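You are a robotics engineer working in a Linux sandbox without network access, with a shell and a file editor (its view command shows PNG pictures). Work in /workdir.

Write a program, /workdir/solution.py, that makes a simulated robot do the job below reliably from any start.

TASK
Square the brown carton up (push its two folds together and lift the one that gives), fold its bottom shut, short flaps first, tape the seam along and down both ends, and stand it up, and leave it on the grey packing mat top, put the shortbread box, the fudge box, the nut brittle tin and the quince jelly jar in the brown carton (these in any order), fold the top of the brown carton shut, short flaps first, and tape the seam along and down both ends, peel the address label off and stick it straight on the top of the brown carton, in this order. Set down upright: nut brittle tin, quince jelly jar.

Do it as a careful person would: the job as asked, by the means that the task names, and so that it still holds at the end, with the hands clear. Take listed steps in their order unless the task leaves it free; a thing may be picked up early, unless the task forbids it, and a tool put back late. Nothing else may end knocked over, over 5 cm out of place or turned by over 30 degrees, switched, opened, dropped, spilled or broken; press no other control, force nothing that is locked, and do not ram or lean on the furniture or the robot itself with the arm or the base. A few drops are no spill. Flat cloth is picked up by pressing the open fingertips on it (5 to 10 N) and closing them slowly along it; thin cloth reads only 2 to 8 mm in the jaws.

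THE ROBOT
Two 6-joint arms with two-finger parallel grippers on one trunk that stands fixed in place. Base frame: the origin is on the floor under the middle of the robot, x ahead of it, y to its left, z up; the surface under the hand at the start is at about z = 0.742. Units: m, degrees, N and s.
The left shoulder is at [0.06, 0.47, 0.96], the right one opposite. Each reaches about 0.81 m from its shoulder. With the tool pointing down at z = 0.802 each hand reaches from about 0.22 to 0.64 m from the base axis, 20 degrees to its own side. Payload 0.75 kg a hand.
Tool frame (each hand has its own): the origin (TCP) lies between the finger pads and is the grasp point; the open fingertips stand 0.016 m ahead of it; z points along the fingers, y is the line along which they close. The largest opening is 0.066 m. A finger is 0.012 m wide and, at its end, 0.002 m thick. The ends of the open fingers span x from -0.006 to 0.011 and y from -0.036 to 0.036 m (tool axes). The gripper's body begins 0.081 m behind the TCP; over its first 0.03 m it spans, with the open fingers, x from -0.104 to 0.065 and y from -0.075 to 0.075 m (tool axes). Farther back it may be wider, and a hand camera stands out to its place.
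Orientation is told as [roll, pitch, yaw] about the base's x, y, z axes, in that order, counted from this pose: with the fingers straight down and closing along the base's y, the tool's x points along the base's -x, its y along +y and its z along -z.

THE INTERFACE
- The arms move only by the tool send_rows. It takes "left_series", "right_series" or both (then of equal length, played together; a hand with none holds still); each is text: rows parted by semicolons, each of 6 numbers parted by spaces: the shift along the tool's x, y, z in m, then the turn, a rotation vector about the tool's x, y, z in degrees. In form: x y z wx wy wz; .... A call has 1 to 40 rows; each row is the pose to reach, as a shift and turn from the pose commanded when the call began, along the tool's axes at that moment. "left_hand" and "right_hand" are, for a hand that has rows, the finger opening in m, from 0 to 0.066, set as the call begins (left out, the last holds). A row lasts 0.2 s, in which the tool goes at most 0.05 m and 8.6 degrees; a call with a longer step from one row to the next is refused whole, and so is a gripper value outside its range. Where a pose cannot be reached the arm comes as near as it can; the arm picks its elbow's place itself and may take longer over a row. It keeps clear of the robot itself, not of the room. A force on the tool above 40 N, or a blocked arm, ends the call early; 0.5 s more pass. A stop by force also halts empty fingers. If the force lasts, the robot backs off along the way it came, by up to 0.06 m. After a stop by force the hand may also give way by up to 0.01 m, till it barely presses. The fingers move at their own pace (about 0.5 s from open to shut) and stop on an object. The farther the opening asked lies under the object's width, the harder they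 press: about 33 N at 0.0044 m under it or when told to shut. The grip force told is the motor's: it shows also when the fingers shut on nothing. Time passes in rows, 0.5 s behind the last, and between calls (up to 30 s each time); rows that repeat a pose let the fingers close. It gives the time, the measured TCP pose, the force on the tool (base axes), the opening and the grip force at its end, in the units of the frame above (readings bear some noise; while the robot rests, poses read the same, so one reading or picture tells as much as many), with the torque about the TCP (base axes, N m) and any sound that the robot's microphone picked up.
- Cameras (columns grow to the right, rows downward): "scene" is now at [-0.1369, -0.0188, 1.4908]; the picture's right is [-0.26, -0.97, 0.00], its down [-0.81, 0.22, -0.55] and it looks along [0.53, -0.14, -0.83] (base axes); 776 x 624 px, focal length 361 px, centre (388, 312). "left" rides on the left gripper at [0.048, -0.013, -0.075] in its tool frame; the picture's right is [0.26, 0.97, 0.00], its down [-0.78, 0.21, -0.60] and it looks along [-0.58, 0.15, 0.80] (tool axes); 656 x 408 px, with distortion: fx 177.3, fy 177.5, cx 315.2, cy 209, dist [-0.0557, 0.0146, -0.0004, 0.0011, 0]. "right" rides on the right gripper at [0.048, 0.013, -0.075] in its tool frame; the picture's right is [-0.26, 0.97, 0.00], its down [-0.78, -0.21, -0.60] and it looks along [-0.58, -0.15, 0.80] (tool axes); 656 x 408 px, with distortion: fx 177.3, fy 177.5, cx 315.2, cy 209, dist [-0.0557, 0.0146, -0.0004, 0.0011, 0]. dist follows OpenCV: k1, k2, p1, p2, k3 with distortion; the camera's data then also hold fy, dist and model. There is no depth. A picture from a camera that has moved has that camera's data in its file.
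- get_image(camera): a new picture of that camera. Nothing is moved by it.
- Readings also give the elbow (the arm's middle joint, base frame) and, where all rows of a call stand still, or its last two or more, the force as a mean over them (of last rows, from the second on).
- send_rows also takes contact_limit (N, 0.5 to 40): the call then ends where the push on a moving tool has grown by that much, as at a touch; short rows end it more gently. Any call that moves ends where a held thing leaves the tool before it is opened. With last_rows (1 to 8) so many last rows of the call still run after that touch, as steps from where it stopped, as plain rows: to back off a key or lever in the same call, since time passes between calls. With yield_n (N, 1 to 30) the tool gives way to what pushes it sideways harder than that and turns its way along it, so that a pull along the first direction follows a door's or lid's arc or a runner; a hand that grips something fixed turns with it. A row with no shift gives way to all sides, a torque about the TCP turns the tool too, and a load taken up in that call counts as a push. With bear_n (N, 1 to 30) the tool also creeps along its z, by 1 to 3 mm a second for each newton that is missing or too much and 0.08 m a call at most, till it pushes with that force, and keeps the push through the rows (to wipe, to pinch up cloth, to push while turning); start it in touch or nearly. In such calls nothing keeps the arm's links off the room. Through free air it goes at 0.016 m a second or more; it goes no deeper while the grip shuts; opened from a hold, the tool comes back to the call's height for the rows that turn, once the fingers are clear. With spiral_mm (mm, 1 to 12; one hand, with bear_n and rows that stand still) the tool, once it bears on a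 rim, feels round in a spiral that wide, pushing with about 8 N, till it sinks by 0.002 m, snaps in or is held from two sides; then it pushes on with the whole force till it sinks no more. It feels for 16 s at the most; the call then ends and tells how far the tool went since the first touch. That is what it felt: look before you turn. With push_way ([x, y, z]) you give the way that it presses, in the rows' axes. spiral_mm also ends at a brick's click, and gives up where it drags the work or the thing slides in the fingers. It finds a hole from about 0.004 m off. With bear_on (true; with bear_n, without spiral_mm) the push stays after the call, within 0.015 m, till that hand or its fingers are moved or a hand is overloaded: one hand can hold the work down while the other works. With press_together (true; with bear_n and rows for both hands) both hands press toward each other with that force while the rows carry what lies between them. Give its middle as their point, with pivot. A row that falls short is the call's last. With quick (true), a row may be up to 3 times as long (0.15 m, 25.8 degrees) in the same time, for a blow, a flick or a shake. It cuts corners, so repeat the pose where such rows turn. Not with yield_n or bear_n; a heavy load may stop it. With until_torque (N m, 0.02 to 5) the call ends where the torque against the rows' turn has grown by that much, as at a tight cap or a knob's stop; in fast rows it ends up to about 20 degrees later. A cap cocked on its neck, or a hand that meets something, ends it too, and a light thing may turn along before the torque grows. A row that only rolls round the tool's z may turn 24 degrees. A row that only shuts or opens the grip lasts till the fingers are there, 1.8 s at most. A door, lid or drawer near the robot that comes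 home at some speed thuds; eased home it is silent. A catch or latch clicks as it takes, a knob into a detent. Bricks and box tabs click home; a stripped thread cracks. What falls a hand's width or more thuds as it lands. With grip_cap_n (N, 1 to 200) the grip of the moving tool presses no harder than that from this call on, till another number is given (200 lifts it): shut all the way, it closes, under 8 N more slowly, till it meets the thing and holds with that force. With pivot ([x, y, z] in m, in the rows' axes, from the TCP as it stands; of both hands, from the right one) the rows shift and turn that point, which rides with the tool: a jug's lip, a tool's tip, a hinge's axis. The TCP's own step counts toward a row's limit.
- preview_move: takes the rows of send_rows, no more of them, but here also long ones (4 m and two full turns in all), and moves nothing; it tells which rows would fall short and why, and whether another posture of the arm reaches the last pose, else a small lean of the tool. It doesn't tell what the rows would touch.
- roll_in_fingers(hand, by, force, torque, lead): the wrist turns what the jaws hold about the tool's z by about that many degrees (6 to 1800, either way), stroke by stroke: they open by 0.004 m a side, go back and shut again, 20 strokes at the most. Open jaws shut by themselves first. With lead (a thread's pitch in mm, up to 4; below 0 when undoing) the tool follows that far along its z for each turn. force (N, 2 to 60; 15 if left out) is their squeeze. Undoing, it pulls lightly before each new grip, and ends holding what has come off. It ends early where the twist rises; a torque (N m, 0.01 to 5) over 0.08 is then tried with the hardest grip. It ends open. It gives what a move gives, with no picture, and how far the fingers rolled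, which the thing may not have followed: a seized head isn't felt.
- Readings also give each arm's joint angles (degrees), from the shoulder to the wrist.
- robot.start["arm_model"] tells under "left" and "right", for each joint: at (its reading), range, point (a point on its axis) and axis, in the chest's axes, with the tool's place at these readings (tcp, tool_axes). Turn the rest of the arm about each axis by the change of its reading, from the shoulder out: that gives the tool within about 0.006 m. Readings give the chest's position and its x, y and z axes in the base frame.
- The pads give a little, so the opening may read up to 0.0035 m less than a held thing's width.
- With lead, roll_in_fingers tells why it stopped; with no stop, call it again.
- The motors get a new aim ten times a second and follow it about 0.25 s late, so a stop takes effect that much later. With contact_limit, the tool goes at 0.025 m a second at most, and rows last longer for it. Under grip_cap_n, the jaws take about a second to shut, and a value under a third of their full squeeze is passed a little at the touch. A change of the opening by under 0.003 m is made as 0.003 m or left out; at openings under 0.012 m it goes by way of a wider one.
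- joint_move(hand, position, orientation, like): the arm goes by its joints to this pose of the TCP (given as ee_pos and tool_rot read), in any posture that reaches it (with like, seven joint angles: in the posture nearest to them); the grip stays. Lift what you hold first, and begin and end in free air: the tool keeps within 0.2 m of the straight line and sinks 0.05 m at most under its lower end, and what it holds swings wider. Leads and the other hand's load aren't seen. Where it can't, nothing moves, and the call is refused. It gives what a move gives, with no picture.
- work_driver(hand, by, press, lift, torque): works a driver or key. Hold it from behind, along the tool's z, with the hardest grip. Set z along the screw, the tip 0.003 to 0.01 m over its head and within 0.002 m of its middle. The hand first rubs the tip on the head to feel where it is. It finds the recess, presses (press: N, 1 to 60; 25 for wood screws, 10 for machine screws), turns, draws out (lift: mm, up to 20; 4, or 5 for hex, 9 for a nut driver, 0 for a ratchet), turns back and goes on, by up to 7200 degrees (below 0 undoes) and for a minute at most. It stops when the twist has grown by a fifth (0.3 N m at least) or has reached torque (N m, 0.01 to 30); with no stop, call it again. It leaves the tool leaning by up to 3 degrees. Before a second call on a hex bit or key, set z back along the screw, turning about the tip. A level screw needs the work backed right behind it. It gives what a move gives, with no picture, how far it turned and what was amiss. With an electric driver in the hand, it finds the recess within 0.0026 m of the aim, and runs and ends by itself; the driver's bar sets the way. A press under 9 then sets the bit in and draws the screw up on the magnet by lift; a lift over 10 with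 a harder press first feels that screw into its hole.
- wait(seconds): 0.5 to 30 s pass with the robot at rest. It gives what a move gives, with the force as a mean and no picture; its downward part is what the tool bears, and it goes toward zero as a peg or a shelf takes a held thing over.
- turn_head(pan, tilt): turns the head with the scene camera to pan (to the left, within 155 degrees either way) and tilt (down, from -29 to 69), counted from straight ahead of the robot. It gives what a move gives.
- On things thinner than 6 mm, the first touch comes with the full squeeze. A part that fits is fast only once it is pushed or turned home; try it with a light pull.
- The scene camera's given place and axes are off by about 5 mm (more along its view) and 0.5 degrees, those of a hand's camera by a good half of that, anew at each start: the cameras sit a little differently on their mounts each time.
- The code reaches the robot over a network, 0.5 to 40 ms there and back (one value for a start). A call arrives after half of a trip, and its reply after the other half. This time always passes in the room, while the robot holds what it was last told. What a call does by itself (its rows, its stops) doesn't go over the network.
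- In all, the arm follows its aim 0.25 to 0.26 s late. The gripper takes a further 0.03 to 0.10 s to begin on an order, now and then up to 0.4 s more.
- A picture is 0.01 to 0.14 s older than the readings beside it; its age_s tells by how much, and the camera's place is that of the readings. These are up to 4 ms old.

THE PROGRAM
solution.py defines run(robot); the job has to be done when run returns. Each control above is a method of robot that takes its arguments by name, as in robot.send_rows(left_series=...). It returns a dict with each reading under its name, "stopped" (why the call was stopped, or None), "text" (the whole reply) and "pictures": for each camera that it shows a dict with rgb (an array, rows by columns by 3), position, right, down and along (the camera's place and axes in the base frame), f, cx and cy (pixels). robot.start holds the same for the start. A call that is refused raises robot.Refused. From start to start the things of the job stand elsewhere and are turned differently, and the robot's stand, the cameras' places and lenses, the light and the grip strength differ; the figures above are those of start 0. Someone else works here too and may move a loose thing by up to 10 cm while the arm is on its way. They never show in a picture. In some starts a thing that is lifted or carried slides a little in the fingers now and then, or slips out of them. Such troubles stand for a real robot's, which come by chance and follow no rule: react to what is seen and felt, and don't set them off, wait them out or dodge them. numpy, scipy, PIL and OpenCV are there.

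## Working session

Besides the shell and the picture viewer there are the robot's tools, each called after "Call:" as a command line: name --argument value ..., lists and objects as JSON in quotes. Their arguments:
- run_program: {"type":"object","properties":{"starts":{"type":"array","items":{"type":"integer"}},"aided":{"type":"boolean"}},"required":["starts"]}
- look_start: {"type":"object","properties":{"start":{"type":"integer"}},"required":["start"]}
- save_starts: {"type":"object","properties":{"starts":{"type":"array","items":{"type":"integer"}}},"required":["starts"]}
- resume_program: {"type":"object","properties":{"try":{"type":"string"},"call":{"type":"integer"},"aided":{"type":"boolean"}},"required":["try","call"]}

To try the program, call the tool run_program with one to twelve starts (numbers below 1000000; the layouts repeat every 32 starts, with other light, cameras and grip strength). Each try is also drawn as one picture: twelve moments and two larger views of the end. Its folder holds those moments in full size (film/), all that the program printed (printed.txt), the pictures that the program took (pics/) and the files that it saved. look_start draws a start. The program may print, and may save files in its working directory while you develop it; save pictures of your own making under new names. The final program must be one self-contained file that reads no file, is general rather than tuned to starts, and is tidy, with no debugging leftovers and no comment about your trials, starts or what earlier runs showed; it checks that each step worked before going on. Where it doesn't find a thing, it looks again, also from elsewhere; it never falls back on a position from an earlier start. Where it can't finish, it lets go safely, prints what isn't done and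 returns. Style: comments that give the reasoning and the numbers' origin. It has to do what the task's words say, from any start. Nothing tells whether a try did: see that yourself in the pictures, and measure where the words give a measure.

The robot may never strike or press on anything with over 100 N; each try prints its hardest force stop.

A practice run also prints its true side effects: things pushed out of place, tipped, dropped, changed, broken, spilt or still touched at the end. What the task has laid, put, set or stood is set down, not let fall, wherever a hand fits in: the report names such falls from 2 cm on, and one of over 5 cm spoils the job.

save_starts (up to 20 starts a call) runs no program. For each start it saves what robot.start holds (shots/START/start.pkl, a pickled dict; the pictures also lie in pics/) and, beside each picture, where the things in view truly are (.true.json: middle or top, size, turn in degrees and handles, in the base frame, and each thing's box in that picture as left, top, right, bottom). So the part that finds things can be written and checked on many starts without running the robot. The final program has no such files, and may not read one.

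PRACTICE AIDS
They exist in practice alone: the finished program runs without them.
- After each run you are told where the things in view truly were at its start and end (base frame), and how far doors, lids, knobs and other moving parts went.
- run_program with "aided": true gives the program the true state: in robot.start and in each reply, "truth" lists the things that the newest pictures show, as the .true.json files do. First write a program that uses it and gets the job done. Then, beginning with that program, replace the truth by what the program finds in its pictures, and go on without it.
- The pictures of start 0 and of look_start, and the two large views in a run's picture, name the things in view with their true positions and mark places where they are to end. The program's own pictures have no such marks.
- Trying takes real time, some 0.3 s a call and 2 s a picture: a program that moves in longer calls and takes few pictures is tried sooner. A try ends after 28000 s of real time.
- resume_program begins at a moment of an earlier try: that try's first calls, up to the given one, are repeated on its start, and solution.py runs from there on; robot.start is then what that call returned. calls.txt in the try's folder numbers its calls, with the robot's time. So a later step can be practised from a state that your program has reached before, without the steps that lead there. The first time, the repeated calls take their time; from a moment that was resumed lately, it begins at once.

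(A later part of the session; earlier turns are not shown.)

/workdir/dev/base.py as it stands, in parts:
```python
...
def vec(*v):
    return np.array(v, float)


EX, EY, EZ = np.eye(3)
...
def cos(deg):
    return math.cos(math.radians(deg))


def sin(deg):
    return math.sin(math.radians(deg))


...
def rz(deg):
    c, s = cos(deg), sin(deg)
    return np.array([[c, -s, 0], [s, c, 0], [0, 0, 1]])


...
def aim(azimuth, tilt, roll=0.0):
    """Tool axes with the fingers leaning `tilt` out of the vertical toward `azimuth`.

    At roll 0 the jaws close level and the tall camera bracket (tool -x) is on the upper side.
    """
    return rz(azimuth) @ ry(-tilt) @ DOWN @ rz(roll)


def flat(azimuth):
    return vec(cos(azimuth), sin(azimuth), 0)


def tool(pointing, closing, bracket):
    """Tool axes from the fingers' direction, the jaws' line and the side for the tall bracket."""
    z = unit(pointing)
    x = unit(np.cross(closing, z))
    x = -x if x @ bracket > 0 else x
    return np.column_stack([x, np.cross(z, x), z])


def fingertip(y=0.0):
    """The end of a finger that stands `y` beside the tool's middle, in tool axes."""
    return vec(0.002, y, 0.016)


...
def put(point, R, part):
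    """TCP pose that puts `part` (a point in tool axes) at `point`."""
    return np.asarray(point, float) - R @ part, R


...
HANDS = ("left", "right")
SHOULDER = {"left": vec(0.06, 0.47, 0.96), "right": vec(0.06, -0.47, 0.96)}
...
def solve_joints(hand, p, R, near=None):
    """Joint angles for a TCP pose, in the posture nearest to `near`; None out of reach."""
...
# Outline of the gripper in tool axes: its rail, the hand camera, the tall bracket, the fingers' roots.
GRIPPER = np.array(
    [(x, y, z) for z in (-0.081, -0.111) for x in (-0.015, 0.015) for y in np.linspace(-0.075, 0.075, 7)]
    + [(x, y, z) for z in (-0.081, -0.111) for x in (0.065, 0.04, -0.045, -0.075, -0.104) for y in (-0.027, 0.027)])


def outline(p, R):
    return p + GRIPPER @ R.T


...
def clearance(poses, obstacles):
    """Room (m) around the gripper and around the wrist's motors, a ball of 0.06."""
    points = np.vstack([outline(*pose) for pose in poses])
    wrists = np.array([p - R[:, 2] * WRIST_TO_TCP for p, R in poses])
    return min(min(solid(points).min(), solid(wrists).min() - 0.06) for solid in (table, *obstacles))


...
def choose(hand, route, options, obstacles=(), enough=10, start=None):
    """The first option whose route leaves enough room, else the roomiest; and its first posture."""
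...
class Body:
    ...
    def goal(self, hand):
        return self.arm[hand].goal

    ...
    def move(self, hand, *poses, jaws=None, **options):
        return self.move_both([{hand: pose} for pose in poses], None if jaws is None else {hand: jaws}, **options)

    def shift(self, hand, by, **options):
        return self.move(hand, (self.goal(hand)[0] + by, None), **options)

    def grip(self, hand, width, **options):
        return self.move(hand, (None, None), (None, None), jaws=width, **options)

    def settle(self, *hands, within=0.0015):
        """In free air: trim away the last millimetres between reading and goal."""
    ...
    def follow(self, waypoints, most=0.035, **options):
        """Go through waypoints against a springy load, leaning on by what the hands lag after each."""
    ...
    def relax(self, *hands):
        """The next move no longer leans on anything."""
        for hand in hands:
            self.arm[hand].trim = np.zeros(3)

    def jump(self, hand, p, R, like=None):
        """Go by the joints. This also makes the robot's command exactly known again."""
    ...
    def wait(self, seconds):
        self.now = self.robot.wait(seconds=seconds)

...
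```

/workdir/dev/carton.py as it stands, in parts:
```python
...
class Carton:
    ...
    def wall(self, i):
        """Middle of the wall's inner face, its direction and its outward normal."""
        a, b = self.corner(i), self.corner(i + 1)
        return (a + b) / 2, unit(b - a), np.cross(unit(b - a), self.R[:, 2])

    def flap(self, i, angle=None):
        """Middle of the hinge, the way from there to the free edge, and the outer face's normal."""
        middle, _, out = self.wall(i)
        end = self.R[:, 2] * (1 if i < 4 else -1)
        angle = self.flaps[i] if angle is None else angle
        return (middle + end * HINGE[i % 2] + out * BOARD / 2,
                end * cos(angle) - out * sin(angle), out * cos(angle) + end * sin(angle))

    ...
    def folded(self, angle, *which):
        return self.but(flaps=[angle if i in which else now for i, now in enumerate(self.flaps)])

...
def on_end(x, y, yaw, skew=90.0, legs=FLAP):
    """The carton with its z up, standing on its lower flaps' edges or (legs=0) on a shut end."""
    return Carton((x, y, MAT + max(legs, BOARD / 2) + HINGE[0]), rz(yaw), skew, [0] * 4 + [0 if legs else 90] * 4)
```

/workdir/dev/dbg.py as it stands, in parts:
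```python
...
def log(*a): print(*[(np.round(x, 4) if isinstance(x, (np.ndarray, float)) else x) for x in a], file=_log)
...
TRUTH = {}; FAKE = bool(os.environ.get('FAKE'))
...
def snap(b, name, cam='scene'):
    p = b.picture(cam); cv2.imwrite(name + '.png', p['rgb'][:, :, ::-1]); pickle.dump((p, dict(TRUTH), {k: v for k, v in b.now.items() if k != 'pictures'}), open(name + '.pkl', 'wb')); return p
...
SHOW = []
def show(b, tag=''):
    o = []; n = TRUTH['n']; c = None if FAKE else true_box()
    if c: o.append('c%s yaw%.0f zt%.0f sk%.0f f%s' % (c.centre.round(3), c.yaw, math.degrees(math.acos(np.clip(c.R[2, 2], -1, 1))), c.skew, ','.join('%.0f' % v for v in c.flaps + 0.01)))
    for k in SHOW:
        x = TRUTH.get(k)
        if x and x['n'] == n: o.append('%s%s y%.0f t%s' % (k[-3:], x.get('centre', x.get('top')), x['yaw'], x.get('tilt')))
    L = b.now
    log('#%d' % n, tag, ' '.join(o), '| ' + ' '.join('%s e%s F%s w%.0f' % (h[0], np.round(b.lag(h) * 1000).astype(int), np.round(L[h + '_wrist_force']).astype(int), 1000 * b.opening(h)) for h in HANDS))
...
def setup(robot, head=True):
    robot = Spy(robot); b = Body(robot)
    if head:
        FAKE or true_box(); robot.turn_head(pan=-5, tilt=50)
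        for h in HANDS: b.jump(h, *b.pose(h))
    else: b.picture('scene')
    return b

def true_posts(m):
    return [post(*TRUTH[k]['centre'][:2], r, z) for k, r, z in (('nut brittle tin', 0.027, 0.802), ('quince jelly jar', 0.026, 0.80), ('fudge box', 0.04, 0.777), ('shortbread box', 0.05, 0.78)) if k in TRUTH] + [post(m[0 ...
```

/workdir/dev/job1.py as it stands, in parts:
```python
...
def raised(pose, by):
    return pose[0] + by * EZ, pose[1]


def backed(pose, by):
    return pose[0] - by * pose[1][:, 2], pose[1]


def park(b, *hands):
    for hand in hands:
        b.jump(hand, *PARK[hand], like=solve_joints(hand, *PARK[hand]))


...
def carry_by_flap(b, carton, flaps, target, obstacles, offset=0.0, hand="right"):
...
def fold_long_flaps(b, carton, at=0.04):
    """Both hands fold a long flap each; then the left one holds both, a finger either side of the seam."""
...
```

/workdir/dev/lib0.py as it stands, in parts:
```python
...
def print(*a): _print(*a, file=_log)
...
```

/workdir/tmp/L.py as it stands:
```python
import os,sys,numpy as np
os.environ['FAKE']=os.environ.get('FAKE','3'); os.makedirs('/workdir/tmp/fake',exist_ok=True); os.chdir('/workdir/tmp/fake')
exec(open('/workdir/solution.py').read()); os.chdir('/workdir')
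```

View /workdir/tmp/m.png

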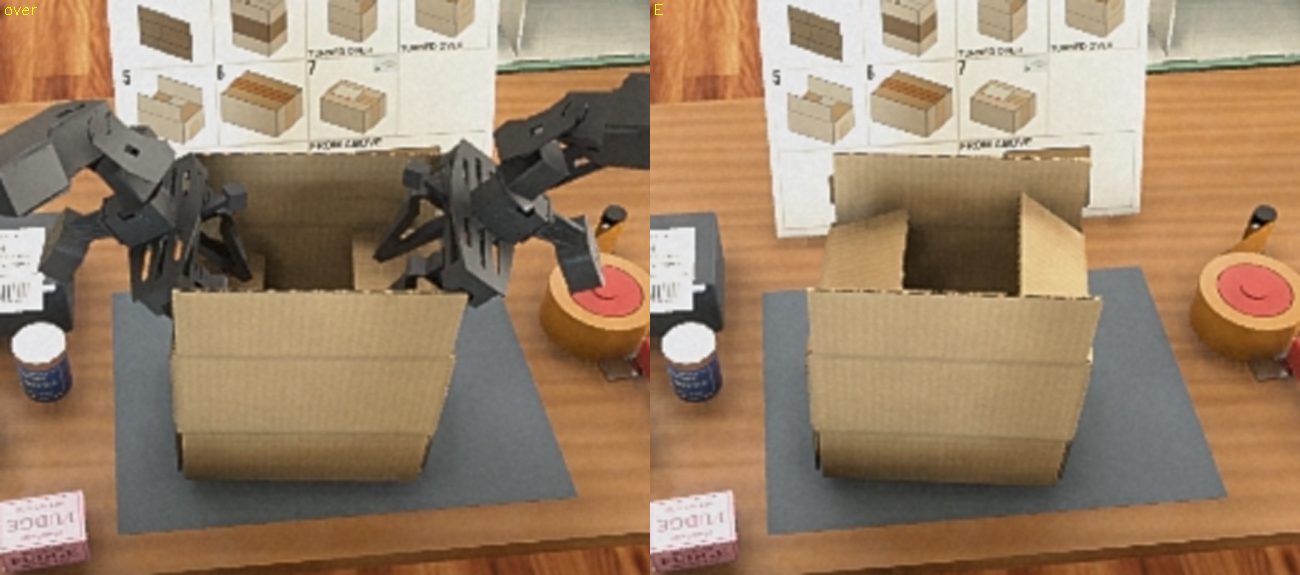

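```bash
cd /workdir
python3 - <<'E'
s=open('dev/base.py').read()
old=s[s.index('GRIPPER = np.array('):s.index('def outline(')]
new='''GRIPPER = np.array(
    [(x, y, z) for z in (-0.081, -0.111) for x in (-0.018, 0.018) for y in np.linspace(-0.075, 0.075, 7)]
    + [(x, y, z) for y in (-0.025, 0.025) for x, z in
       ((0.065, -0.075), (0.065, -0.1), (0.04, -0.075), (-0.045, -0.115), (-0.075, -0.112), (-0.104, -0.102), (-0.112, -0.13))])


'''
s=s.replace(old,new)
open('dev/base.py','w').write(s)
s=open('dev/job1.py').read()
s+='''

def crease(b, hand, carton, i, hold=3):
    """Squeeze a half-folded short flap against the inside of its wall, so that it springs back to level."""
    hinge, along, out = carton.flap(i)[0], *carton.wall(i)[1:]

    def crease_a_flap(lean, side):
        R = tool(along * side * sin(lean) - EZ * cos(lean), out, along * side)
        point = hinge - 0.008 * out + along * side * (0.015 + 0.001 * lean)
        return [put(point + height * EZ, R, fingertip()) for height in (0.1, 0.045, 0.02, 0, -0.015, -0.03, -0.03)]

    option, q = choose(hand, crease_a_flap, product((10, 20, 28), (1, -1)), [carton.folded(150, 1, 3)], 8)
    route = crease_a_flap(*option)
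    b.jump(hand, *route[0], like=q)
    b.move(hand, route[1], jaws=0.06); show(b, 'above')
    b.follow([{hand: pose} for pose in route[2:]], 0.02, step=0.008)
    for w in (0.04, 0.03, 0.02, 0.012, 0.0):
        b.grip(hand, w); show(b, 'w'); log(b.now[hand + '_finger_force'])
    b.wait(hold)
    b.relax(hand)
    b.grip(hand, 0.05); show(b, 'open')
    b.move(hand, route[0]); show(b, 'free')
'''
open('dev/job1.py','w').write(s)
E
cat > dev/e14.py <<'E'


look = true_carton
def run(robot):
    b = setup(robot, False); m = (0.46, -0.16); posts = true_posts(m)
    park(b, *HANDS)
    try:
        c = look(b, on_end(0.427, -0.123, -98, 87).folded(55, 1, 3)); show(b, 'E')
        crease(b, 'right', c, 1); park(b, 'right'); c = look(b, c)
        crease(b, 'right', c, 3); park(b, 'right'); c = look(b, c); show(b, 'creased')
    except Stuck as e: log('STUCK', e)
E
./mk job1 e14; python3 dev/fake.py 4; cut -c1-150 tmp/fake/log.txt | grep -E 'room|STUCK'
```

```text
fake 4 ok: calls 18 time 24
r crease_a_flap room 19 (10, 1) [36 12 80 -7 81 47]
r crease_a_flap room -180 None None
STUCK the right hand has no way to crease a flap
```

```bash
cd /workdir; cat > dev/e14.py <<'E'


look = true_carton
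def run(robot):
    b = setup(robot, False); m = (0.46, -0.16); posts = true_posts(m)
    park(b, *HANDS)
    try:
        c = look(b, on_end(0.427, -0.123, -98, 87).folded(55, 1, 3)); show(b, 'E')
        c = carry_by_flap(b, c, (0, 2), on_end(0.42, -0.14, -30, 90).folded(55, 1, 3), posts); park(b, 'right'); c = look(b, c); show(b, 'F')
        crease(b, 'right', c, 1); park(b, 'right'); c = look(b, c)
        crease(b, 'right', c, 3); park(b, 'right'); c = look(b, c); show(b, 'creased'); snap(b, 'cr')
    except Stuck as e: log('STUCK', e)
E
./mk job1 e14; python3 dev/fake.py 4; cut -c1-150 tmp/fake/log.txt | grep -E 'room|STUCK'
```

```text
fake 4 ok: calls 42 time 57
r carry_the_carton room 16 (0, 0, 1) [ 51  22  56   0 101 149]
r crease_a_flap room 18 (10, 1) [ 31  36  42   5  93 -28]
r crease_a_flap room 18 (10, -1) [55 20 69  1 81 -5]
```

Call:
resume_program --try "runs/029_start4" --call 118 --aided true

```text
start 4: the program ran to its end; ended at 225 s after 50 calls; force stops 1, the hardest at 45 N; side effects: none; picture: runs/030_start4/film.png
truly, at the start (base frame, m): grey packing mat top top [0.46, -0.16, 0.741], turned -90.0 degrees; shortbread box middle [0.419, 0.221, 0.76], turned -85.0 degrees; brown carton inside top [0.415, -0.085, 0.82], turned -90.0 degrees; fudge box middle [0.31, 0.113, 0.758], turned 94.0 degrees; nut brittle tin middle [0.491, 0.116, 0.771], turned -117.0 degrees; quince jelly jar middle [0.486, 0.243, 0.769], turned -96.0 degrees; address label middle [0.58, 0.15, 0.815], turned -90.0 degrees; brown carton left bottom flap middle [0.375, -0.05, 0.75], turned to 0.0 degrees (shut 90.0, open 0.0); brown carton front bottom flap middle [0.371, -0.085, 0.743], turned to 0.0 degrees (shut 90.0, open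 0.0); brown carton back bottom flap middle [0.371, -0.235, 0.752], turned to 0.0 degrees (shut 90.0, open 0.0); brown carton left wall middle [0.46, -0.05, 0.75], turned to 2.0 degrees (shut 90.0, open 0.0); brown carton back wall middle [0.46, -0.235, 0.752], turned to 178.0 degrees (shut 90.0, open 0.0); label feeder middle [0.606, 0.15, 0.777], turned -90.0 degrees; brown carton left top flap middle [0.545, -0.05, 0.75], turned to 0.0 degrees (shut 90.0, open 0.0); brown carton front top flap middle [0.549, -0.085, 0.743], turned to 0.0 degrees (shut 90.0, open 0.0)
truly, at the end (base frame, m): brown carton middle [0.391, -0.212, 0.868], turned -26.0 degrees; shortbread box middle [0.419, 0.221, 0.76], turned -85.0 degrees; brown carton inside top [0.425, -0.143, 0.913], turned -26.0 degrees; fudge box middle [0.31, 0.113, 0.758], turned 94.0 degrees; nut brittle tin middle [0.491, 0.116, 0.771], turned -117.0 degrees; quince jelly jar middle [0.486, 0.243, 0.769], turned -96.0 degrees; address label middle [0.58, 0.15, 0.815], turned -90.0 degrees; brown carton front bottom flap middle [0.391, -0.212, 0.957], turned to 0.7 degrees (shut 90.0, open 0.0); brown carton right bottom flap middle [0.496, -0.176, 0.905], turned to 104.2 degrees (shut 90.0, open 0.0); brown carton left bottom flap middle [0.36, -0.113, 0.906], turned to 103.4 degrees (shut 90.0, open 0.0); red tape gun middle [0.479, -0.463, 0.769], turned 5.0 degrees; brown carton front top flap middle [0.391, -0.212, 0.779], turned to 0.8 degrees (shut 90.0, open 0.0); brown carton left wall middle [0.328, -0.095, 0.868], turned to 87.4 degrees (shut 90.0, open 0.0); brown carton back bottom flap middle [0.465, -0.076, 0.957], turned to -1.3 degrees (shut 90.0, open 0.0); brown carton back wall middle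 [0.465, -0.077, 0.868], turned to 92.6 degrees (shut 90.0, open 0.0); brown carton right top flap middle [0.528, -0.194, 0.783], turned to 0.3 degrees (shut 90.0, open 0.0)
truly, parts that move: brown carton left bottom flap turns from 90 (shut) to 0 (open) degrees: 0 at the start, 0 to 172 on the way, 103.4 at the end; brown carton front bottom flap turns from 90 (shut) to 0 (open) degrees: 0 at the start, -3.3 to 0.8 on the way, 0.7 at the end; brown carton back bottom flap turns from 90 (shut) to 0 (open) degrees: 0 at the start, -2.3 to 0 on the way, -1.3 at the end; brown carton left wall turns from 90 (shut) to 0 (open) degrees: 2 at the start, 2 to 87.5 on the way, 87.4 at the end; brown carton back wall turns from 90 (shut) to 0 (open) degrees: 178 at the start, 91.9 to 178 on the way, 92.6 at the end; brown carton left top flap turns from 90 (shut) to 0 (open) degrees: 0 at the start, 0 to 0 on the way, -0 at the end; brown carton front top flap turns from 90 (shut) to 0 (open) degrees: 0 at the start, 0 to 2.5 on the way, 0.8 at the end; brown carton right bottom flap turns from 90 (shut) to 0 (open) degrees: 0.1 at the start, 0.1 to 172 on the way, 104.2 at the end
```

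```bash
cd /workdir; ./lg 70 170 | sed 's/| l e[^r]*r e/| r e/'
```

```text
== runs/030_start4
#4 E c[ 0.427 -0.123  0.868] yaw-98 zt0 sk87 f-1,53,-1,67,1,0,0,0 | r e[ 2  1 -4] F[4 2 1] w55
r carry_the_carton room 15 (0, 0, 1) [ 52  21  58  -1 100 150]
#6 astride c[ 0.427 -0.123  0.868] yaw-98 zt0 sk87 f-1,53,-1,67,1,0,0,0 | r e[-1  0 -1] F[0 1 2] w50
#7 grip c[ 0.428 -0.123  0.868] yaw-98 zt0 sk87 f-2,53,-1,67,1,0,0,0 | r e[ 0  0 -2] F[-1  1  5] w2
#8 over c[ 0.424 -0.144  0.877] yaw-29 zt1 sk87 f-2,53,-1,67,0,0,0,0 | r e[ 0 -1 -1] F[-5 -4 -2] w2
#9 down c[ 0.425 -0.144  0.869] yaw-28 zt1 sk88 f1,53,-1,67,0,0,0,0 | r e[ 1 -1  1] F[-4 -5 -1] w2
#10 let go c[ 0.426 -0.145  0.868] yaw-28 zt0 sk88 f1,53,-1,67,0,0,0,0 | r e[ 1 -1  0] F[-6 -4 -2] w40
#11 away c[ 0.426 -0.145  0.868] yaw-28 zt0 sk88 f1,53,-1,67,0,0,0,0 | r e[1 0 0] F[ 0  0 -4] w40
#13 F c[ 0.426 -0.145  0.868] yaw-28 zt0 sk88 f1,53,-1,67,0,0,0,0 | r e[ 1  0 -3] F[4 2 3] w40
r crease_a_flap room 18 (10, 1) [ 31  38  38   5  95 -28]
#15 above c[ 0.426 -0.144  0.868] yaw-28 zt0 sk88 f1,53,-1,67,0,0,1,0 | r e[ 1 -1  0] F[10  6  1] w60
#16 follow c[ 0.426 -0.145  0.868] yaw-28 zt0 sk88 f1,68,-1,67,0,0,1,0 | r e[0 0 2] F[5 3 4] w60
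#17 follow c[ 0.426 -0.144  0.868] yaw-28 zt0 sk88 f1,94,-1,67,0,0,1,0 | r e[-1  2  2] F[0 0 6] w60
#18 follow c[ 0.426 -0.144  0.868] yaw-28 zt0 sk88 f1,117,-1,67,0,0,1,0 | r e[2 0 1] F[2 0 7] w60
#19 follow c[ 0.426 -0.144  0.868] yaw-28 zt0 sk88 f1,133,-1,67,0,0,1,0 | r e[-1  1 -2] F[0 1 5] w60
#20 follow c[ 0.426 -0.144  0.868] yaw-28 zt0 sk88 f1,133,-1,67,0,0,1,0 | r e[-1  1 -2] F[4 3 4] w60
STOP 21 stopped in row 2 (right hand): the held thing left the tool; the commanded pose is now the measured one
#22 w c[ 0.434 -0.149  0.869] yaw-29 zt0 sk88 f1,135,-1,67,1,0,1,0 | r e[ 0 -1  0] F[-4 -3 -1] w39
2.5
#23 w c[ 0.43  -0.148  0.869] yaw-29 zt0 sk88 f1,143,-1,67,1,0,1,0 | r e[ 1 -1  0] F[-2 -2  0] w30
2.7
#24 w c[ 0.426 -0.147  0.869] yaw-28 zt1 sk88 f1,153,-1,67,1,0,1,0 | r e[ 1 -1  0] F[-4 -2  0] w21
4.1
#25 w c[ 0.422 -0.145  0.869] yaw-28 zt0 sk88 f1,165,-1,67,1,0,1,0 | r e[ 1 -1  0] F[ 0 -2  0] w12
3.2
#26 w c[ 0.42  -0.145  0.869] yaw-27 zt1 sk88 f1,172,-1,67,1,0,1,0 | r e[ 1 -1  0] F[3 2 1] w8
17.0
#28 open c[ 0.422 -0.145  0.868] yaw-27 zt0 sk88 f1,140,-1,67,1,0,1,0 | r e[1 1 0] F[3 2 2] w50
#29 free c[ 0.426 -0.147  0.868] yaw-28 zt0 sk88 f1,105,-1,67,1,0,1,0 | r e[ 0  1 -5] F[-9 -6 -5] w50
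r crease_a_flap room 15 (10, -1) [53 18 71  1 80 -6]
#33 above c[ 0.426 -0.147  0.868] yaw-28 zt0 sk88 f1,105,-1,67,1,0,1,0 | r e[-1  0  0] F[0 0 3] w60
#34 follow c[ 0.427 -0.147  0.868] yaw-28 zt0 sk88 f1,105,-1,67,1,0,1,0 | r e[0 0 0] F[1 1 2] w60
#35 follow c[ 0.426 -0.147  0.868] yaw-28 zt0 sk88 f1,104,-1,90,1,0,1,0 | r e[2 0 1] F[2 0 5] w60
#36 follow c[ 0.426 -0.147  0.868] yaw-28 zt0 sk88 f1,104,-1,112,1,0,1,0 | r e[0 1 2] F[1 1 6] w60
#37 follow c[ 0.426 -0.147  0.868] yaw-28 zt0 sk88 f1,104,-1,131,1,0,1,0 | r e[0 0 0] F[2 0 6] w60
#38 follow c[ 0.426 -0.147  0.868] yaw-28 zt0 sk88 f1,104,-1,131,1,0,1,0 | r e[ 0  0 -1] F[2 3 3] w60
#39 w c[ 0.416 -0.143  0.868] yaw-29 zt0 sk87 f1,104,-1,132,1,0,1,0 | r e[ 0  0 -1] F[5 5 3] w40
0.6
#40 w c[ 0.419 -0.145  0.868] yaw-29 zt0 sk87 f1,104,-1,140,1,0,1,0 | r e[-1  0 -1] F[6 6 4] w31
2.4
#41 w c[ 0.422 -0.147  0.868] yaw-29 zt0 sk87 f1,104,-1,152,1,0,1,0 | r e[-2  1 -2] F[3 5 1] w20
3.8
STOP 42 stopped in row 1 (right hand): the held thing left the tool; the commanded pose is now the measured one
#43 w c[ 0.429 -0.147  0.868] yaw-28 zt0 sk87 f1,104,-1,166,1,0,1,0 | r e[-1  1 -1] F[-5 -5 -1] w11
3.0
#44 w c[ 0.433 -0.148  0.869] yaw-27 zt0 sk88 f1,104,-1,172,1,0,1,0 | r e[ 1  0 -1] F[-5 -6  0] w7
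21.1
#46 open c[ 0.433 -0.147  0.868] yaw-27 zt0 sk87 f1,104,-1,139,1,0,1,0 | r e[ 2  0 -1] F[-2 -4  1] w50
#47 free c[ 0.428 -0.145  0.868] yaw-26 zt0 sk87 f1,104,-1,103,1,0,1,0 | r e[ 2  1 -5] F[ 1  0 -4] w50
#49 creased c[ 0.428 -0.145  0.868] yaw-26 zt0 sk87 f1,104,-1,103,1,0,1,0 | r e[ 2  1 -3] F[4 1 3] w50
```

```bash
cd /workdir
cat > dev/e13.py <<'E'


look = true_carton
def run(robot):
    b = setup(robot, False); m = (0.46, -0.16); posts = true_posts(m)
    park(b, *HANDS)
    try:
        c = look(b, on_end(0.428, -0.145, -26, 87).folded(100, 1, 3)); show(b, 'F')
        fold_long_flaps(b, c)
    except Stuck as e: log('STUCK', e)
E
./mk job1 e13; python3 dev/fake.py 4; cut -c1-150 tmp/fake/log.txt | grep -E 'room|STUCK'; cat dev/e7.py
```

```text
fake 4 ok: calls 13 time 17
l hold_both_flaps room 16 (50, 180) [ 42  28  69  34  42 134]
r fold_a_long_flap room 16 (0, 55, 180) [ 23 -22 135  61  38  98]
def square(b, X, yL):
    w = 0.06
    RL, sL = edgewise(0, 45, -1); RR, sR = edgewise(50, 45, 1)
    OL = vec(0.002, sL * (w / 2 + 0.002), 0.016); OR = vec(0.002, sR * (w / 2 + 0.002), 0.016)
    e = X - 0.126; y1 = yL - 0.12; xr = X - 0.045; yr = yL - 0.37
    b.jump('right', *put([xr, yr, 0.90], RR, OR), like=vec(16,-3,131,-115,-26,2)); b.jump('left', *put([e, y1 + 0.05, 0.90], RL, OL))
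    b.move_both([{'left': put([e - 0.018, y1, 0.752], RL, OL), 'right': put([xr, yr - 0.018, 0.752], RR, OR)}], {'left': w, 'right': w})
    b.touch('left', -EZ, 0.035); zl = b.where('left', OL)[2]; b.touch('right', -EZ, 0.035); zr = b.where('right', OR)[2]; log('z', zl, zr)
    b.move_both([{'left': put([e - 0.018, y1, zl + 0.010], RL, OL), 'right': put([xr, yr - 0.018, zr + 0.003], RR, OR)}]); show(b, 'hover')
    x0 = TRUTH['brown carton front bottom flap']['centre'][0]; b.shift('left', 0.012 * EX)
    for i in range(14):
        b.shift('left', 0.003 * EX)
        if TRUTH['brown carton front bottom flap']['centre'][0] > x0 + 0.0015: break
    b.touch('left', -EZ, 0.02); b.shift('left', -0.018 * EZ); show(b, 'pin'); log(b.where('left', OL))
    b.move('right', put([xr, yr + 0.012, zr + 0.004], RR, OR), step=0.005); show(b, 'under'); f = b.where('right', OR); log(f)
    snap(b, 'r1', 'right')
    def arc(th, out=0.0):
        R = edgewise(50 + min(th, 60) / 3, 45 + min(th, 40) / 2, 1)[0]
        return put([f[0], f[1] + 0.003 + 0.15 * (1 - cos(th)) - out, zr + 0.15 * sin(th) - 0.01 * sin(th)], R, OR)
    for th in (5, 10, 20, 30, 45, 60):
        b.move('right', arc(th), step=0.006); show(b, 'th%d' % th)
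        if th > 15 and TRUTH['brown carton left wall']['now'] < 5: snap(b, 's60'); return
    snap(b, 's60')
    b.move('right', arc(50), arc(40), step=0.008); show(b, 'back40')
    b.move('right', arc(30), step=0.008); show(b, 'back30')
    b.move('right', arc(45), arc(60), arc(75), arc(90), step=0.008); show(b, 'th90')
    b.move('right', arc(105), step=0.008); show(b, 'th105'); snap(b, 's105')
    b.move('right', arc(90), step=0.008); show(b, 'back90')
    b.move('right', arc(75), step=0.008); show(b, 'back75')
    b.move('right', arc(70, 0.04), step=0.008); show(b, 'off'); b.wait(5); show(b, 'wait'); snap(b, 's2')

def gunR(t, phi):
    x = -t * cos(phi) - EZ * sin(phi); y = EZ * cos(phi) - t * sin(phi); return np.stack([x, y, np.cross(x, y)], 1)

def gun(b, X, yL):
    b.move_both([{'right': ([0.36, -0.40, 0.98], aim(5, 0)), 'left': ([X, yL - 0.1, 0.9], aim(-90, 45))}], {'right': 0.045, 'left': 0.06})
    g = dict(centre=[0.479, -0.413, 0.769], yaw=5); G = rz(g['yaw']); roll = vec(*g['centre']) + G @ vec(0.0305, 0.009, 0)
    tcp = roll + G @ vec(-0.078, -0.027, -0.006); R = aim(g['yaw'], 0)
    Rg = aim(0, 32); part = Rg.T @ (vec(0.11, -0.058, 0) - vec(-0.0835, -0.028, -0.006))
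    b.move_both([{'right': (tcp - 0.06 * R[:, 2], R), 'left': ([X, yL - 0.1, 0.775], None)}]); b.settle('right')
    b.touch('left', -EZ, 0.04); b.shift('left', -0.012 * EZ)
    b.move('right', (tcp, R), step=0.015)
    b.grip('right', 0.0); show(b, 'grip')
    b.move('right', (tcp + 0.17 * EZ, R), step=0.015); show(b, 'up'); snap(b, 'g2', 'right')
    def at(x, z, phi): return put([x - 0.06, yL - 0.31, z], gunR(-EX, phi) @ Rg, part)
    b.move('right', (vec(0.45, -0.33, 1.02), aim(-10, 0))); b.move('right', at(X + 0.14, 0.86, 50), at(X + 0.08, 0.79, 50)); b.settle('right'); show(b, 'use'); snap(b, 'g3')
    for k, (phi, deep, x0, x1) in enumerate(((50, 0.018, 0.10, 0.02), (15, 0.008, 0.12, 0.05), (95, 0.008, 0.10, 0.02), (50, 0.008, 0.02, 0.10))):
        b.move('right', at(X + x0, 0.80, phi), at(X + x0, 0.765, phi)); b.move('right', at(X + x0, 0.755 - deep, phi), step=0.005); b.wait(2); show(b, 'press')
        b.move('right', at(X + x1, 0.755 - deep, phi), step=0.006); show(b, 'roll %.4f' % b.opening('right'))
        b.move('right', at(X + x1, 0.80, phi), step=0.01); show(b, 'up'); snap(b, 'h%d' % k)

def run(robot):
    s = start_no()
    b = setup(robot); m = TRUTH['grey packing mat top']['top']
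    if s == 3: square(b, m[0], m[1] + 0.185)
    else: SHOW[:] = ['red tape gun']; gun(b, m[0], m[1] + 0.185)
```

```bash
cd /workdir; ls runs/*/g*.png runs/*/h*.png 2>/dev/null | tr '\n' ' '; cat tmp/gun1.py | head -30
```

```text
runs/013_start26/g0.png runs/013_start26/g1.png runs/013_start26/g2.png runs/013_start26/g3.png runs/013_start26/g4.png runs/013_start26/g5.png runs/013_start26/g6.png runs/013_start26/g7.png runs/014_start26/g0.png runs/014_start26/g00.png runs/014_start26/g1.png runs/014_start26/g2.png runs/014_start26/g3.png runs/014_start26/g3l.png runs/014_start26/g3r.png runs/014_start26/g4.png runs/014_start26/g4l.png runs/014_start26/g5.png runs/014_start26/g5l.png runs/014_start26/g6.png runs/014_start26/g6l.png runs/014_start58/g0.png runs/014_start58/g00.png runs/015_start26/g0.png runs/015_start26/g00.png runs/015_start26/g1.png runs/015_start26/g2.png runs/015_start26/g3.png runs/015_start26/g3l.png runs/015_start26/g3r.png runs/015_start26/g4.png runs/015_start26/g4l.png runs/015_start26/g5.png runs/015_start26/g5l.png runs/015_start26/g6.png runs/015_start26/g6l.png runs/015_start58/g0.png runs/015_start58/g00.png runs/015_start58/g1.png runs/015_start58/g2.png runs/015_start58/g3.png runs/015_start58/g3l.png runs/015_start58/g3r.png runs/015_start58/g4.png runs/015_start58/g4l.png runs/015_start58/g5.png runs/015_start58/g5l.png runs/015_start58/g6.png runs/015_start58/g6l.png runs/016_start26/g2.png runs/016_start26/g3.png runs/016_start26/g4.png runs/016_start26/g4l.png runs/016_start26/g5.png runs/016_start26/g5l.png runs/016_start26/g6.png runs/016_start26/g6l.png runs/017_start26/g2.png runs/017_start26/g3.png runs/017_start26/h0.png runs/017_start26/h1.png runs/017_start26/h2.png runs/017_start26/h3.png import pickle,sys,cv2,numpy as np
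sys.path.insert(0,'dev')
from base import *
def proj(p,P):
    d=np.asarray(P,float)-np.array(p['position']); c=np.stack([d@np.array(p[k]) for k in('right','down','along')],-1)
    x,y=c[...,0]/c[...,2],c[...,1]/c[...,2]
    k1,k2,p1,p2,k3=p.get('dist',[0]*5); r=x*x+y*y; f=1+k1*r+k2*r*r+k3*r**3
    return np.stack([(x*f+2*p1*x*y+p2*(r+2*x*x))*p['f']+p['cx'],(y*f+p1*(r+2*y*y)+2*p2*x*y)*p.get('fy',p['f'])+p['cy']],-1)
ims=[]
for n,z in (('g1',0.795),('g2',0.795),('g1',0.742),('g2',0.742)):
    p,T,now=pickle.load(open(f'runs/013_start26/{n}.pkl','rb'))
    g=T['red tape gun']; C=vec(*g['centre']); R=rz(g['yaw'])
    u,v=np.meshgrid(np.arange(-0.18,0.2,0.0004),np.arange(0.09,-0.09,-0.0004))
    P=C+u[...,None]*R[:,0]+v[...,None]*R[:,1]; P[...,2]=z
    m=proj(p,P).astype(np.float32)
    im=cv2.remap(p['rgb'][:,:,::-1].copy(),m[...,0],m[...,1],cv2.INTER_CUBIC)
    for a in np.arange(-0.15,0.2,0.05): cv2.line(im,(int((a+0.18)/0.0004),0),(int((a+0.18)/0.0004),450),(255,255,255),1)
    for a in (-0.05,0,0.05): cv2.line(im,(0,int((0.09-a)/0.0004)),(950,int((0.09-a)/0.0004)),(255,255,255),1)
    ims.append(im)
cv2.imwrite('tmp/m.png',np.vstack([np.hstack(ims[:2]),np.hstack(ims[2:])]))
```

```bash
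cd /workdir; python3 tmp/gun1.py; python3 - <<'E'
import cv2
a=cv2.imread('/workdir/tmp/m.png'); print(a.shape)
b=cv2.imread('/workdir/runs/015_start26/g4l.png'); c=cv2.imread('/workdir/runs/015_start26/g5l.png')
top=cv2.resize(a[:450],None,fx=0.69,fy=0.69)
import numpy as np
bot=np.hstack([b,c])[:,:top.shape[1]]
cv2.imwrite('/workdir/tmp/m.png',np.vstack([top[:,:bot.shape[1]],bot]))
E
```

```text
(900, 1900, 3)
```

View /workdir/tmp/m.png

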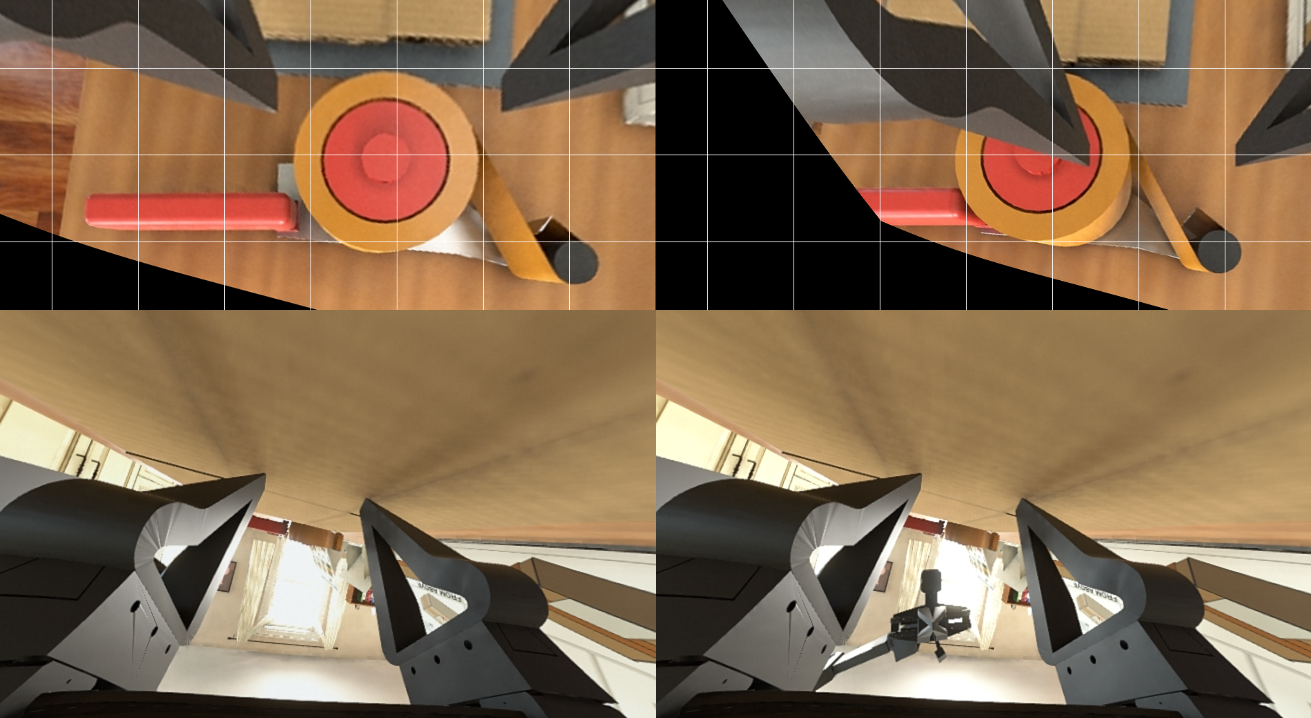

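```bash
cd /workdir; cat > dev/job2.py <<'E'


# ---------------------------------------------------------------- the tape gun
# The gun's frame: origin in the roll's middle, x toward the roller, z along the roll's axle.

ROLLER, ROLLER_RADIUS = vec(0.110, -0.058, 0), 0.0125
GUN_GRIP = vec(-0.078, -0.027, -0.006)
# Lifted, the gun swings down between the pads till its tail rests on the gripper: 32 degrees.
GUN_HELD, GUN_TCP = aim(0, 32), vec(-0.0835, -0.028, -0.006)
ROLLER_IN_TOOL = GUN_HELD.T @ (ROLLER - GUN_TCP)


def gun_pose(roller, travel, rake):
    """TCP pose for the roller's middle at `roller`, the handle raised by `rake` from the way of travel."""
    x, y = -travel * cos(rake) - EZ * sin(rake), EZ * cos(rake) - travel * sin(rake)
    return put(roller, np.column_stack([x, y, np.cross(x, y)]) @ GUN_HELD, ROLLER_IN_TOOL)


def take_gun(b, roll, yaw):
    p, R = roll + rz(yaw) @ GUN_GRIP, aim(yaw, 0)
    b.jump("right", p + 0.15 * EZ, R, like=solve_joints("right", p, R))
    b.move("right", (p + 0.06 * EZ, R), jaws=0.045)
    b.settle("right")
    b.move("right", (p, R), step=0.015)
    b.grip("right", 0.0); show(b, 'grip')
    b.move("right", (p + 0.17 * EZ, R), step=0.015); b.shift("right", 0.1 * EZ); show(b, 'up')
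E
cat > dev/e15.py <<'E'


look = true_carton
def run(robot):
    b = setup(robot, False); m = (0.46, -0.16); posts = true_posts(m)
    park(b, *HANDS)
    try:
        c = look(b, on_end(0.428, -0.145, -26, 87).folded(100, 1, 3)); show(b, 'F')
        fold_long_flaps(b, c, 0.04)
        c = look(b, c); t = c.R[:, 0] * -np.sign(c.R[0, 0]); top = c.centre + 0.053 * EZ; RL = b.goal('left')[1]
        b.move('left', put(top + 0.07 * t + 0.004 * EZ, RL, fingertip()), step=0.008); show(b, 'astride')
        b.follow([{'left': put(top + 0.07 * t - 0.002 * EZ, RL, fingertip())}])
        b.relax('right'); b.move('right', raised(backed(b.goal('right'), 0.08), 0.03)); show(b, 'right off')
        b.follow([{'left': put(top + 0.07 * t - 0.002 * EZ, RL, fingertip())}] * 2)
        park(b, 'right'); snap(b, 'held'); SHOW[:] = ['red tape gun']
        g = TRUTH['red tape gun']; take_gun(b, vec(*g['centre']) + rz(g['yaw']) @ vec(0.0305, 0.009, 0), g['yaw'])
        c = look(b, c); t = c.R[:, 0] * -np.sign(c.R[0, 0]); top = c.centre + 0.053 * EZ
        def at(s, z, rake): return gun_pose(top + s * t + z * EZ, t, rake)
        e = 0.114 + ROLLER_RADIUS
        def tape(): return [at(-e - 0.04, 0.05, 125), at(-e - 0.03, -0.05, 125), at(-e, -0.05, 125), at(-e, 0, 125), at(-0.114, 0.012, 90), at(-0.08, 0.012, 60), at(0.114, 0.012, 40), at(e, 0, 15), at(e, -0.05, 10)]
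        _, q = choose('right', tape, [()], [c])
        b.jump('right', *tape()[0], like=q); b.move('right', tape()[1]); b.settle('right'); snap(b, 't0'); show(b, 'ready')
    except Stuck as e: log('STUCK', e)
E
./mk job1 job2 e15; python3 dev/fake.py 4; cut -c1-150 tmp/fake/log.txt | grep -E 'room|STUCK'
```

```text
fake 4 ok: calls 25 time 34
l hold_both_flaps room 16 (50, 180) [ 42  28  69  34  42 134]
r fold_a_long_flap room 16 (0, 55, 180) [ 23 -22 135  61  38  98]
r tape room -180 None None
STUCK the right hand has no way to tape
```

```bash
cd /workdir; python3 - <<'E'
exec(open('tmp/L.py').read())
e=0.1265
for cx,cy,yaw,legs in ((0.428,-0.145,154,0.075),(0.40,-0.145,165,0.075),(0.42,-0.145,180,0.075),(0.42,-0.145,165,0)):
    t=flat(yaw); top=vec(cx,cy,0.741+legs+0.104); q=None; print(cx,cy,yaw,legs)
    for s,z,r in ((-e-.04,.05,125),(-e-.03,-.05,125),(-e,-.05,125),(-e,-.05,105),(-e,0,105),(-.114,.012,90),(-.08,.012,60),(0,.012,45),(.114,.012,40),(e,0,15),(e,-.05,10),(e,-.05,-10)):
        p,R=gun_pose(top+s*t+z*EZ,t,r); k=solve_joints('right',p,R,q); q=k if k is not None else q
        print('  ',s,z,r,p.round(2),R[:,2].round(2),None if k is None else k.round(), 'd %.2f'%np.linalg.norm(p-0.2*R[:,2]-SHOULDER['right']),'cl %.3f'%clearance([(p,R)],[]))
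E
```

```text
0.428 -0.145 154 0.075
   -0.1665 0.05 125 [ 0.7  -0.27  1.11] [ 0.1   0.9  -0.43] None d 0.67 cl 0.329
   -0.1565 -0.05 125 [ 0.69 -0.27  1.01] [ 0.1   0.9  -0.43] None d 0.63 cl 0.229
   -0.1265 -0.05 125 [ 0.67 -0.25  1.01] [ 0.1   0.9  -0.43] [  4.  60.  21.  63.  85. 141.] d 0.60 cl 0.229
   -0.1265 -0.05 105 [ 0.62 -0.23  1.05] [ 0.25  0.82 -0.51] [  9.  33.  63.  59.  66. 116.] d 0.55 cl 0.270
   -0.1265 0 105 [ 0.62 -0.23  1.1 ] [ 0.25  0.82 -0.51] [  9.  33.  53.  55.  71. 125.] d 0.57 cl 0.320
   -0.114 0.012 90 [ 0.56 -0.2   1.13] [ 0.37  0.76 -0.53] [ 15.  16.  74.  50.  56. 115.] d 0.52 cl 0.351
   -0.08 0.012 60 [ 0.44 -0.14  1.11] [ 0.61  0.65 -0.46] [ 37.  -6. 107.  27.  18. 116.] d 0.41 cl 0.306
   0 0.012 45 [ 0.33 -0.09  1.09] [ 0.71  0.6  -0.37] [ 64. -10. 120. 100. -23.  39.] d 0.35 cl 0.231
   0.114 0.012 40 [ 0.21 -0.03  1.08] [ 0.74  0.58 -0.34] [ 89.  -3. 116.  97. -47.  48.] d 0.37 cl 0.208
   0.1265 0 15 [ 0.16 -0.01  1.  ] [ 0.83  0.54 -0.14] [101.  17. 116.  81. -69.  56.] d 0.37 cl 0.104
   0.1265 -0.05 10 [ 0.15 -0.    0.93] [ 0.84  0.53 -0.09] [102.  28. 116.  76. -74.  64.] d 0.37 cl 0.034
   0.1265 -0.05 -10 [0.14 0.   0.87] [0.84 0.53 0.09] [103.  46. 111.  70. -88.  60.] d 0.39 cl -0.051
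0.4 -0.145 165 0.075
   -0.1665 0.05 125 [ 0.69 -0.22  1.11] [-0.07  0.9  -0.43] None d 0.69 cl 0.329
   -0.1565 -0.05 125 [ 0.68 -0.21  1.01] [-0.07  0.9  -0.43] None d 0.66 cl 0.229
   -0.1265 -0.05 125 [ 0.65 -0.21  1.01] [-0.07  0.9  -0.43] None d 0.63 cl 0.229
   -0.1265 -0.05 105 [ 0.6  -0.19  1.05] [ 0.09  0.85 -0.51] [ 12.  38.  53.  58.  75. 116.] d 0.57 cl 0.270
   -0.1265 0 105 [ 0.6  -0.19  1.1 ] [ 0.09  0.85 -0.51] [ 12.  40.  41.  56.  80. 125.] d 0.59 cl 0.320
   -0.114 0.012 90 [ 0.54 -0.18  1.13] [ 0.22  0.82 -0.53] [ 17.  19.  69.  53.  65. 109.] d 0.53 cl 0.351
   -0.08 0.012 60 [ 0.41 -0.14  1.11] [ 0.48  0.75 -0.46] [ 35.  -8. 109.  50.  27.  88.] d 0.40 cl 0.302
   0 0.012 45 [ 0.29 -0.11  1.09] [ 0.58  0.72 -0.37] [ 62. -19. 128. 107. -11.  27.] d 0.32 cl 0.227
   0.114 0.012 40 [ 0.17 -0.08  1.08] [ 0.61  0.71 -0.34] [ 94. -16. 129.  94. -41.  48.] d 0.31 cl 0.208
   0.1265 0 15 [ 0.11 -0.06  1.  ] [ 0.71  0.69 -0.14] [109.   6. 133.  76. -68.  62.] d 0.30 cl 0.104
   0.1265 -0.05 10 [ 0.1  -0.06  0.93] [ 0.72  0.68 -0.09] [111.  20. 133.  72. -75.  73.] d 0.29 cl 0.034
   0.1265 -0.05 -10 [ 0.09 -0.06  0.87] [0.72 0.68 0.09] [112.  42. 127.  68. -91.  72.] d 0.32 cl -0.051
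0.42 -0.145 180 0.075
   -0.1665 0.05 125 [ 0.72 -0.14  1.11] [-0.3   0.85 -0.43] None d 0.78 cl 0.329
   -0.1565 -0.05 125 [ 0.71 -0.14  1.01] [-0.3   0.85 -0.43] None d 0.74 cl 0.229
   -0.1265 -0.05 125 [ 0.68 -0.14  1.01] [-0.3   0.85 -0.43] None d 0.72 cl 0.229
   -0.1265 -0.05 105 [ 0.63 -0.14  1.05] [-0.14  0.85 -0.51] None d 0.64 cl 0.270
   -0.1265 0 105 [ 0.63 -0.14  1.1 ] [-0.14  0.85 -0.51] None d 0.66 cl 0.320
   -0.114 0.012 90 [ 0.56 -0.14  1.13] [ 0.    0.85 -0.53] [ 18.  41.  33.  54.  84. 113.] d 0.59 cl 0.351
   -0.08 0.012 60 [ 0.43 -0.14  1.11] [ 0.26  0.85 -0.46] [ 27.  -0. 100.  62.  46.  68.] d 0.43 cl 0.320
   0 0.012 45 [ 0.3  -0.14  1.09] [ 0.37  0.85 -0.37] [ 44. -21. 130.  78.  21.  45.] d 0.31 cl 0.232
   0.114 0.012 40 [ 0.18 -0.14  1.08] [ 0.41  0.85 -0.34] [ 77. -34. 143. 100. -12.  30.] d 0.25 cl 0.208
   0.1265 0 15 [ 0.11 -0.14  1.  ] [ 0.51  0.85 -0.14] [107. -14. 157.  58. -59.  72.] d 0.18 cl 0.104
   0.1265 -0.05 10 [ 0.11 -0.14  0.93] [ 0.52  0.85 -0.09] [109.  10. 159.  52. -77.  89.] d 0.17 cl 0.034
   0.1265 -0.05 -10 [ 0.1  -0.14  0.87] [0.52 0.85 0.09] [ 112.   43.  151.   56. -104.   93.] d 0.21 cl -0.051
0.42 -0.145 165 0
   -0.1665 0.05 125 [ 0.71 -0.22  1.04] [-0.07  0.9  -0.43] None d 0.69 cl 0.254
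   -0.1565 -0.05 125 [ 0.7  -0.21  0.94] [-0.07  0.9  -0.43] None d 0.67 cl 0.154
   -0.1265 -0.05 125 [ 0.67 -0.21  0.94] [-0.07  0.9  -0.43] None d 0.64 cl 0.154
   -0.1265 -0.05 105 [ 0.62 -0.19  0.97] [ 0.09  0.85 -0.51] [ 11.  46.  54.  61.  71. 108.] d 0.57 cl 0.195
   -0.1265 0 105 [ 0.62 -0.19  1.02] [ 0.09  0.85 -0.51] [ 11.  45.  46.  58.  75. 116.] d 0.58 cl 0.245
   -0.114 0.012 90 [ 0.56 -0.18  1.05] [ 0.22  0.82 -0.53] [16. 25. 75. 58. 59. 98.] d 0.51 cl 0.276
   -0.08 0.012 60 [ 0.43 -0.14  1.04] [ 0.48  0.75 -0.46] [ 33.  -1. 116.  80.  22.  55.] d 0.37 cl 0.249
   0 0.012 45 [ 0.31 -0.11  1.02] [ 0.58  0.72 -0.37] [ 58.  -9. 135.  26. -15. 108.] d 0.29 cl 0.157
   0.114 0.012 40 [ 0.19 -0.08  1.  ] [ 0.61  0.71 -0.34] [ 89.  -7. 137.  71. -39.  75.] d 0.27 cl 0.133
   0.1265 0 15 [ 0.13 -0.06  0.92] [ 0.71  0.69 -0.14] [106.  19. 136.  67. -71.  80.] d 0.28 cl 0.029
   0.1265 -0.05 10 [ 0.12 -0.06  0.86] [ 0.72  0.68 -0.09] [107.  35. 132.  65. -79.  87.] d 0.30 cl -0.041
   0.1265 -0.05 -10 [ 0.11 -0.06  0.79] [0.72 0.68 0.09] [109.  57. 121.  65. -95.  80.] d 0.35 cl -0.126
```

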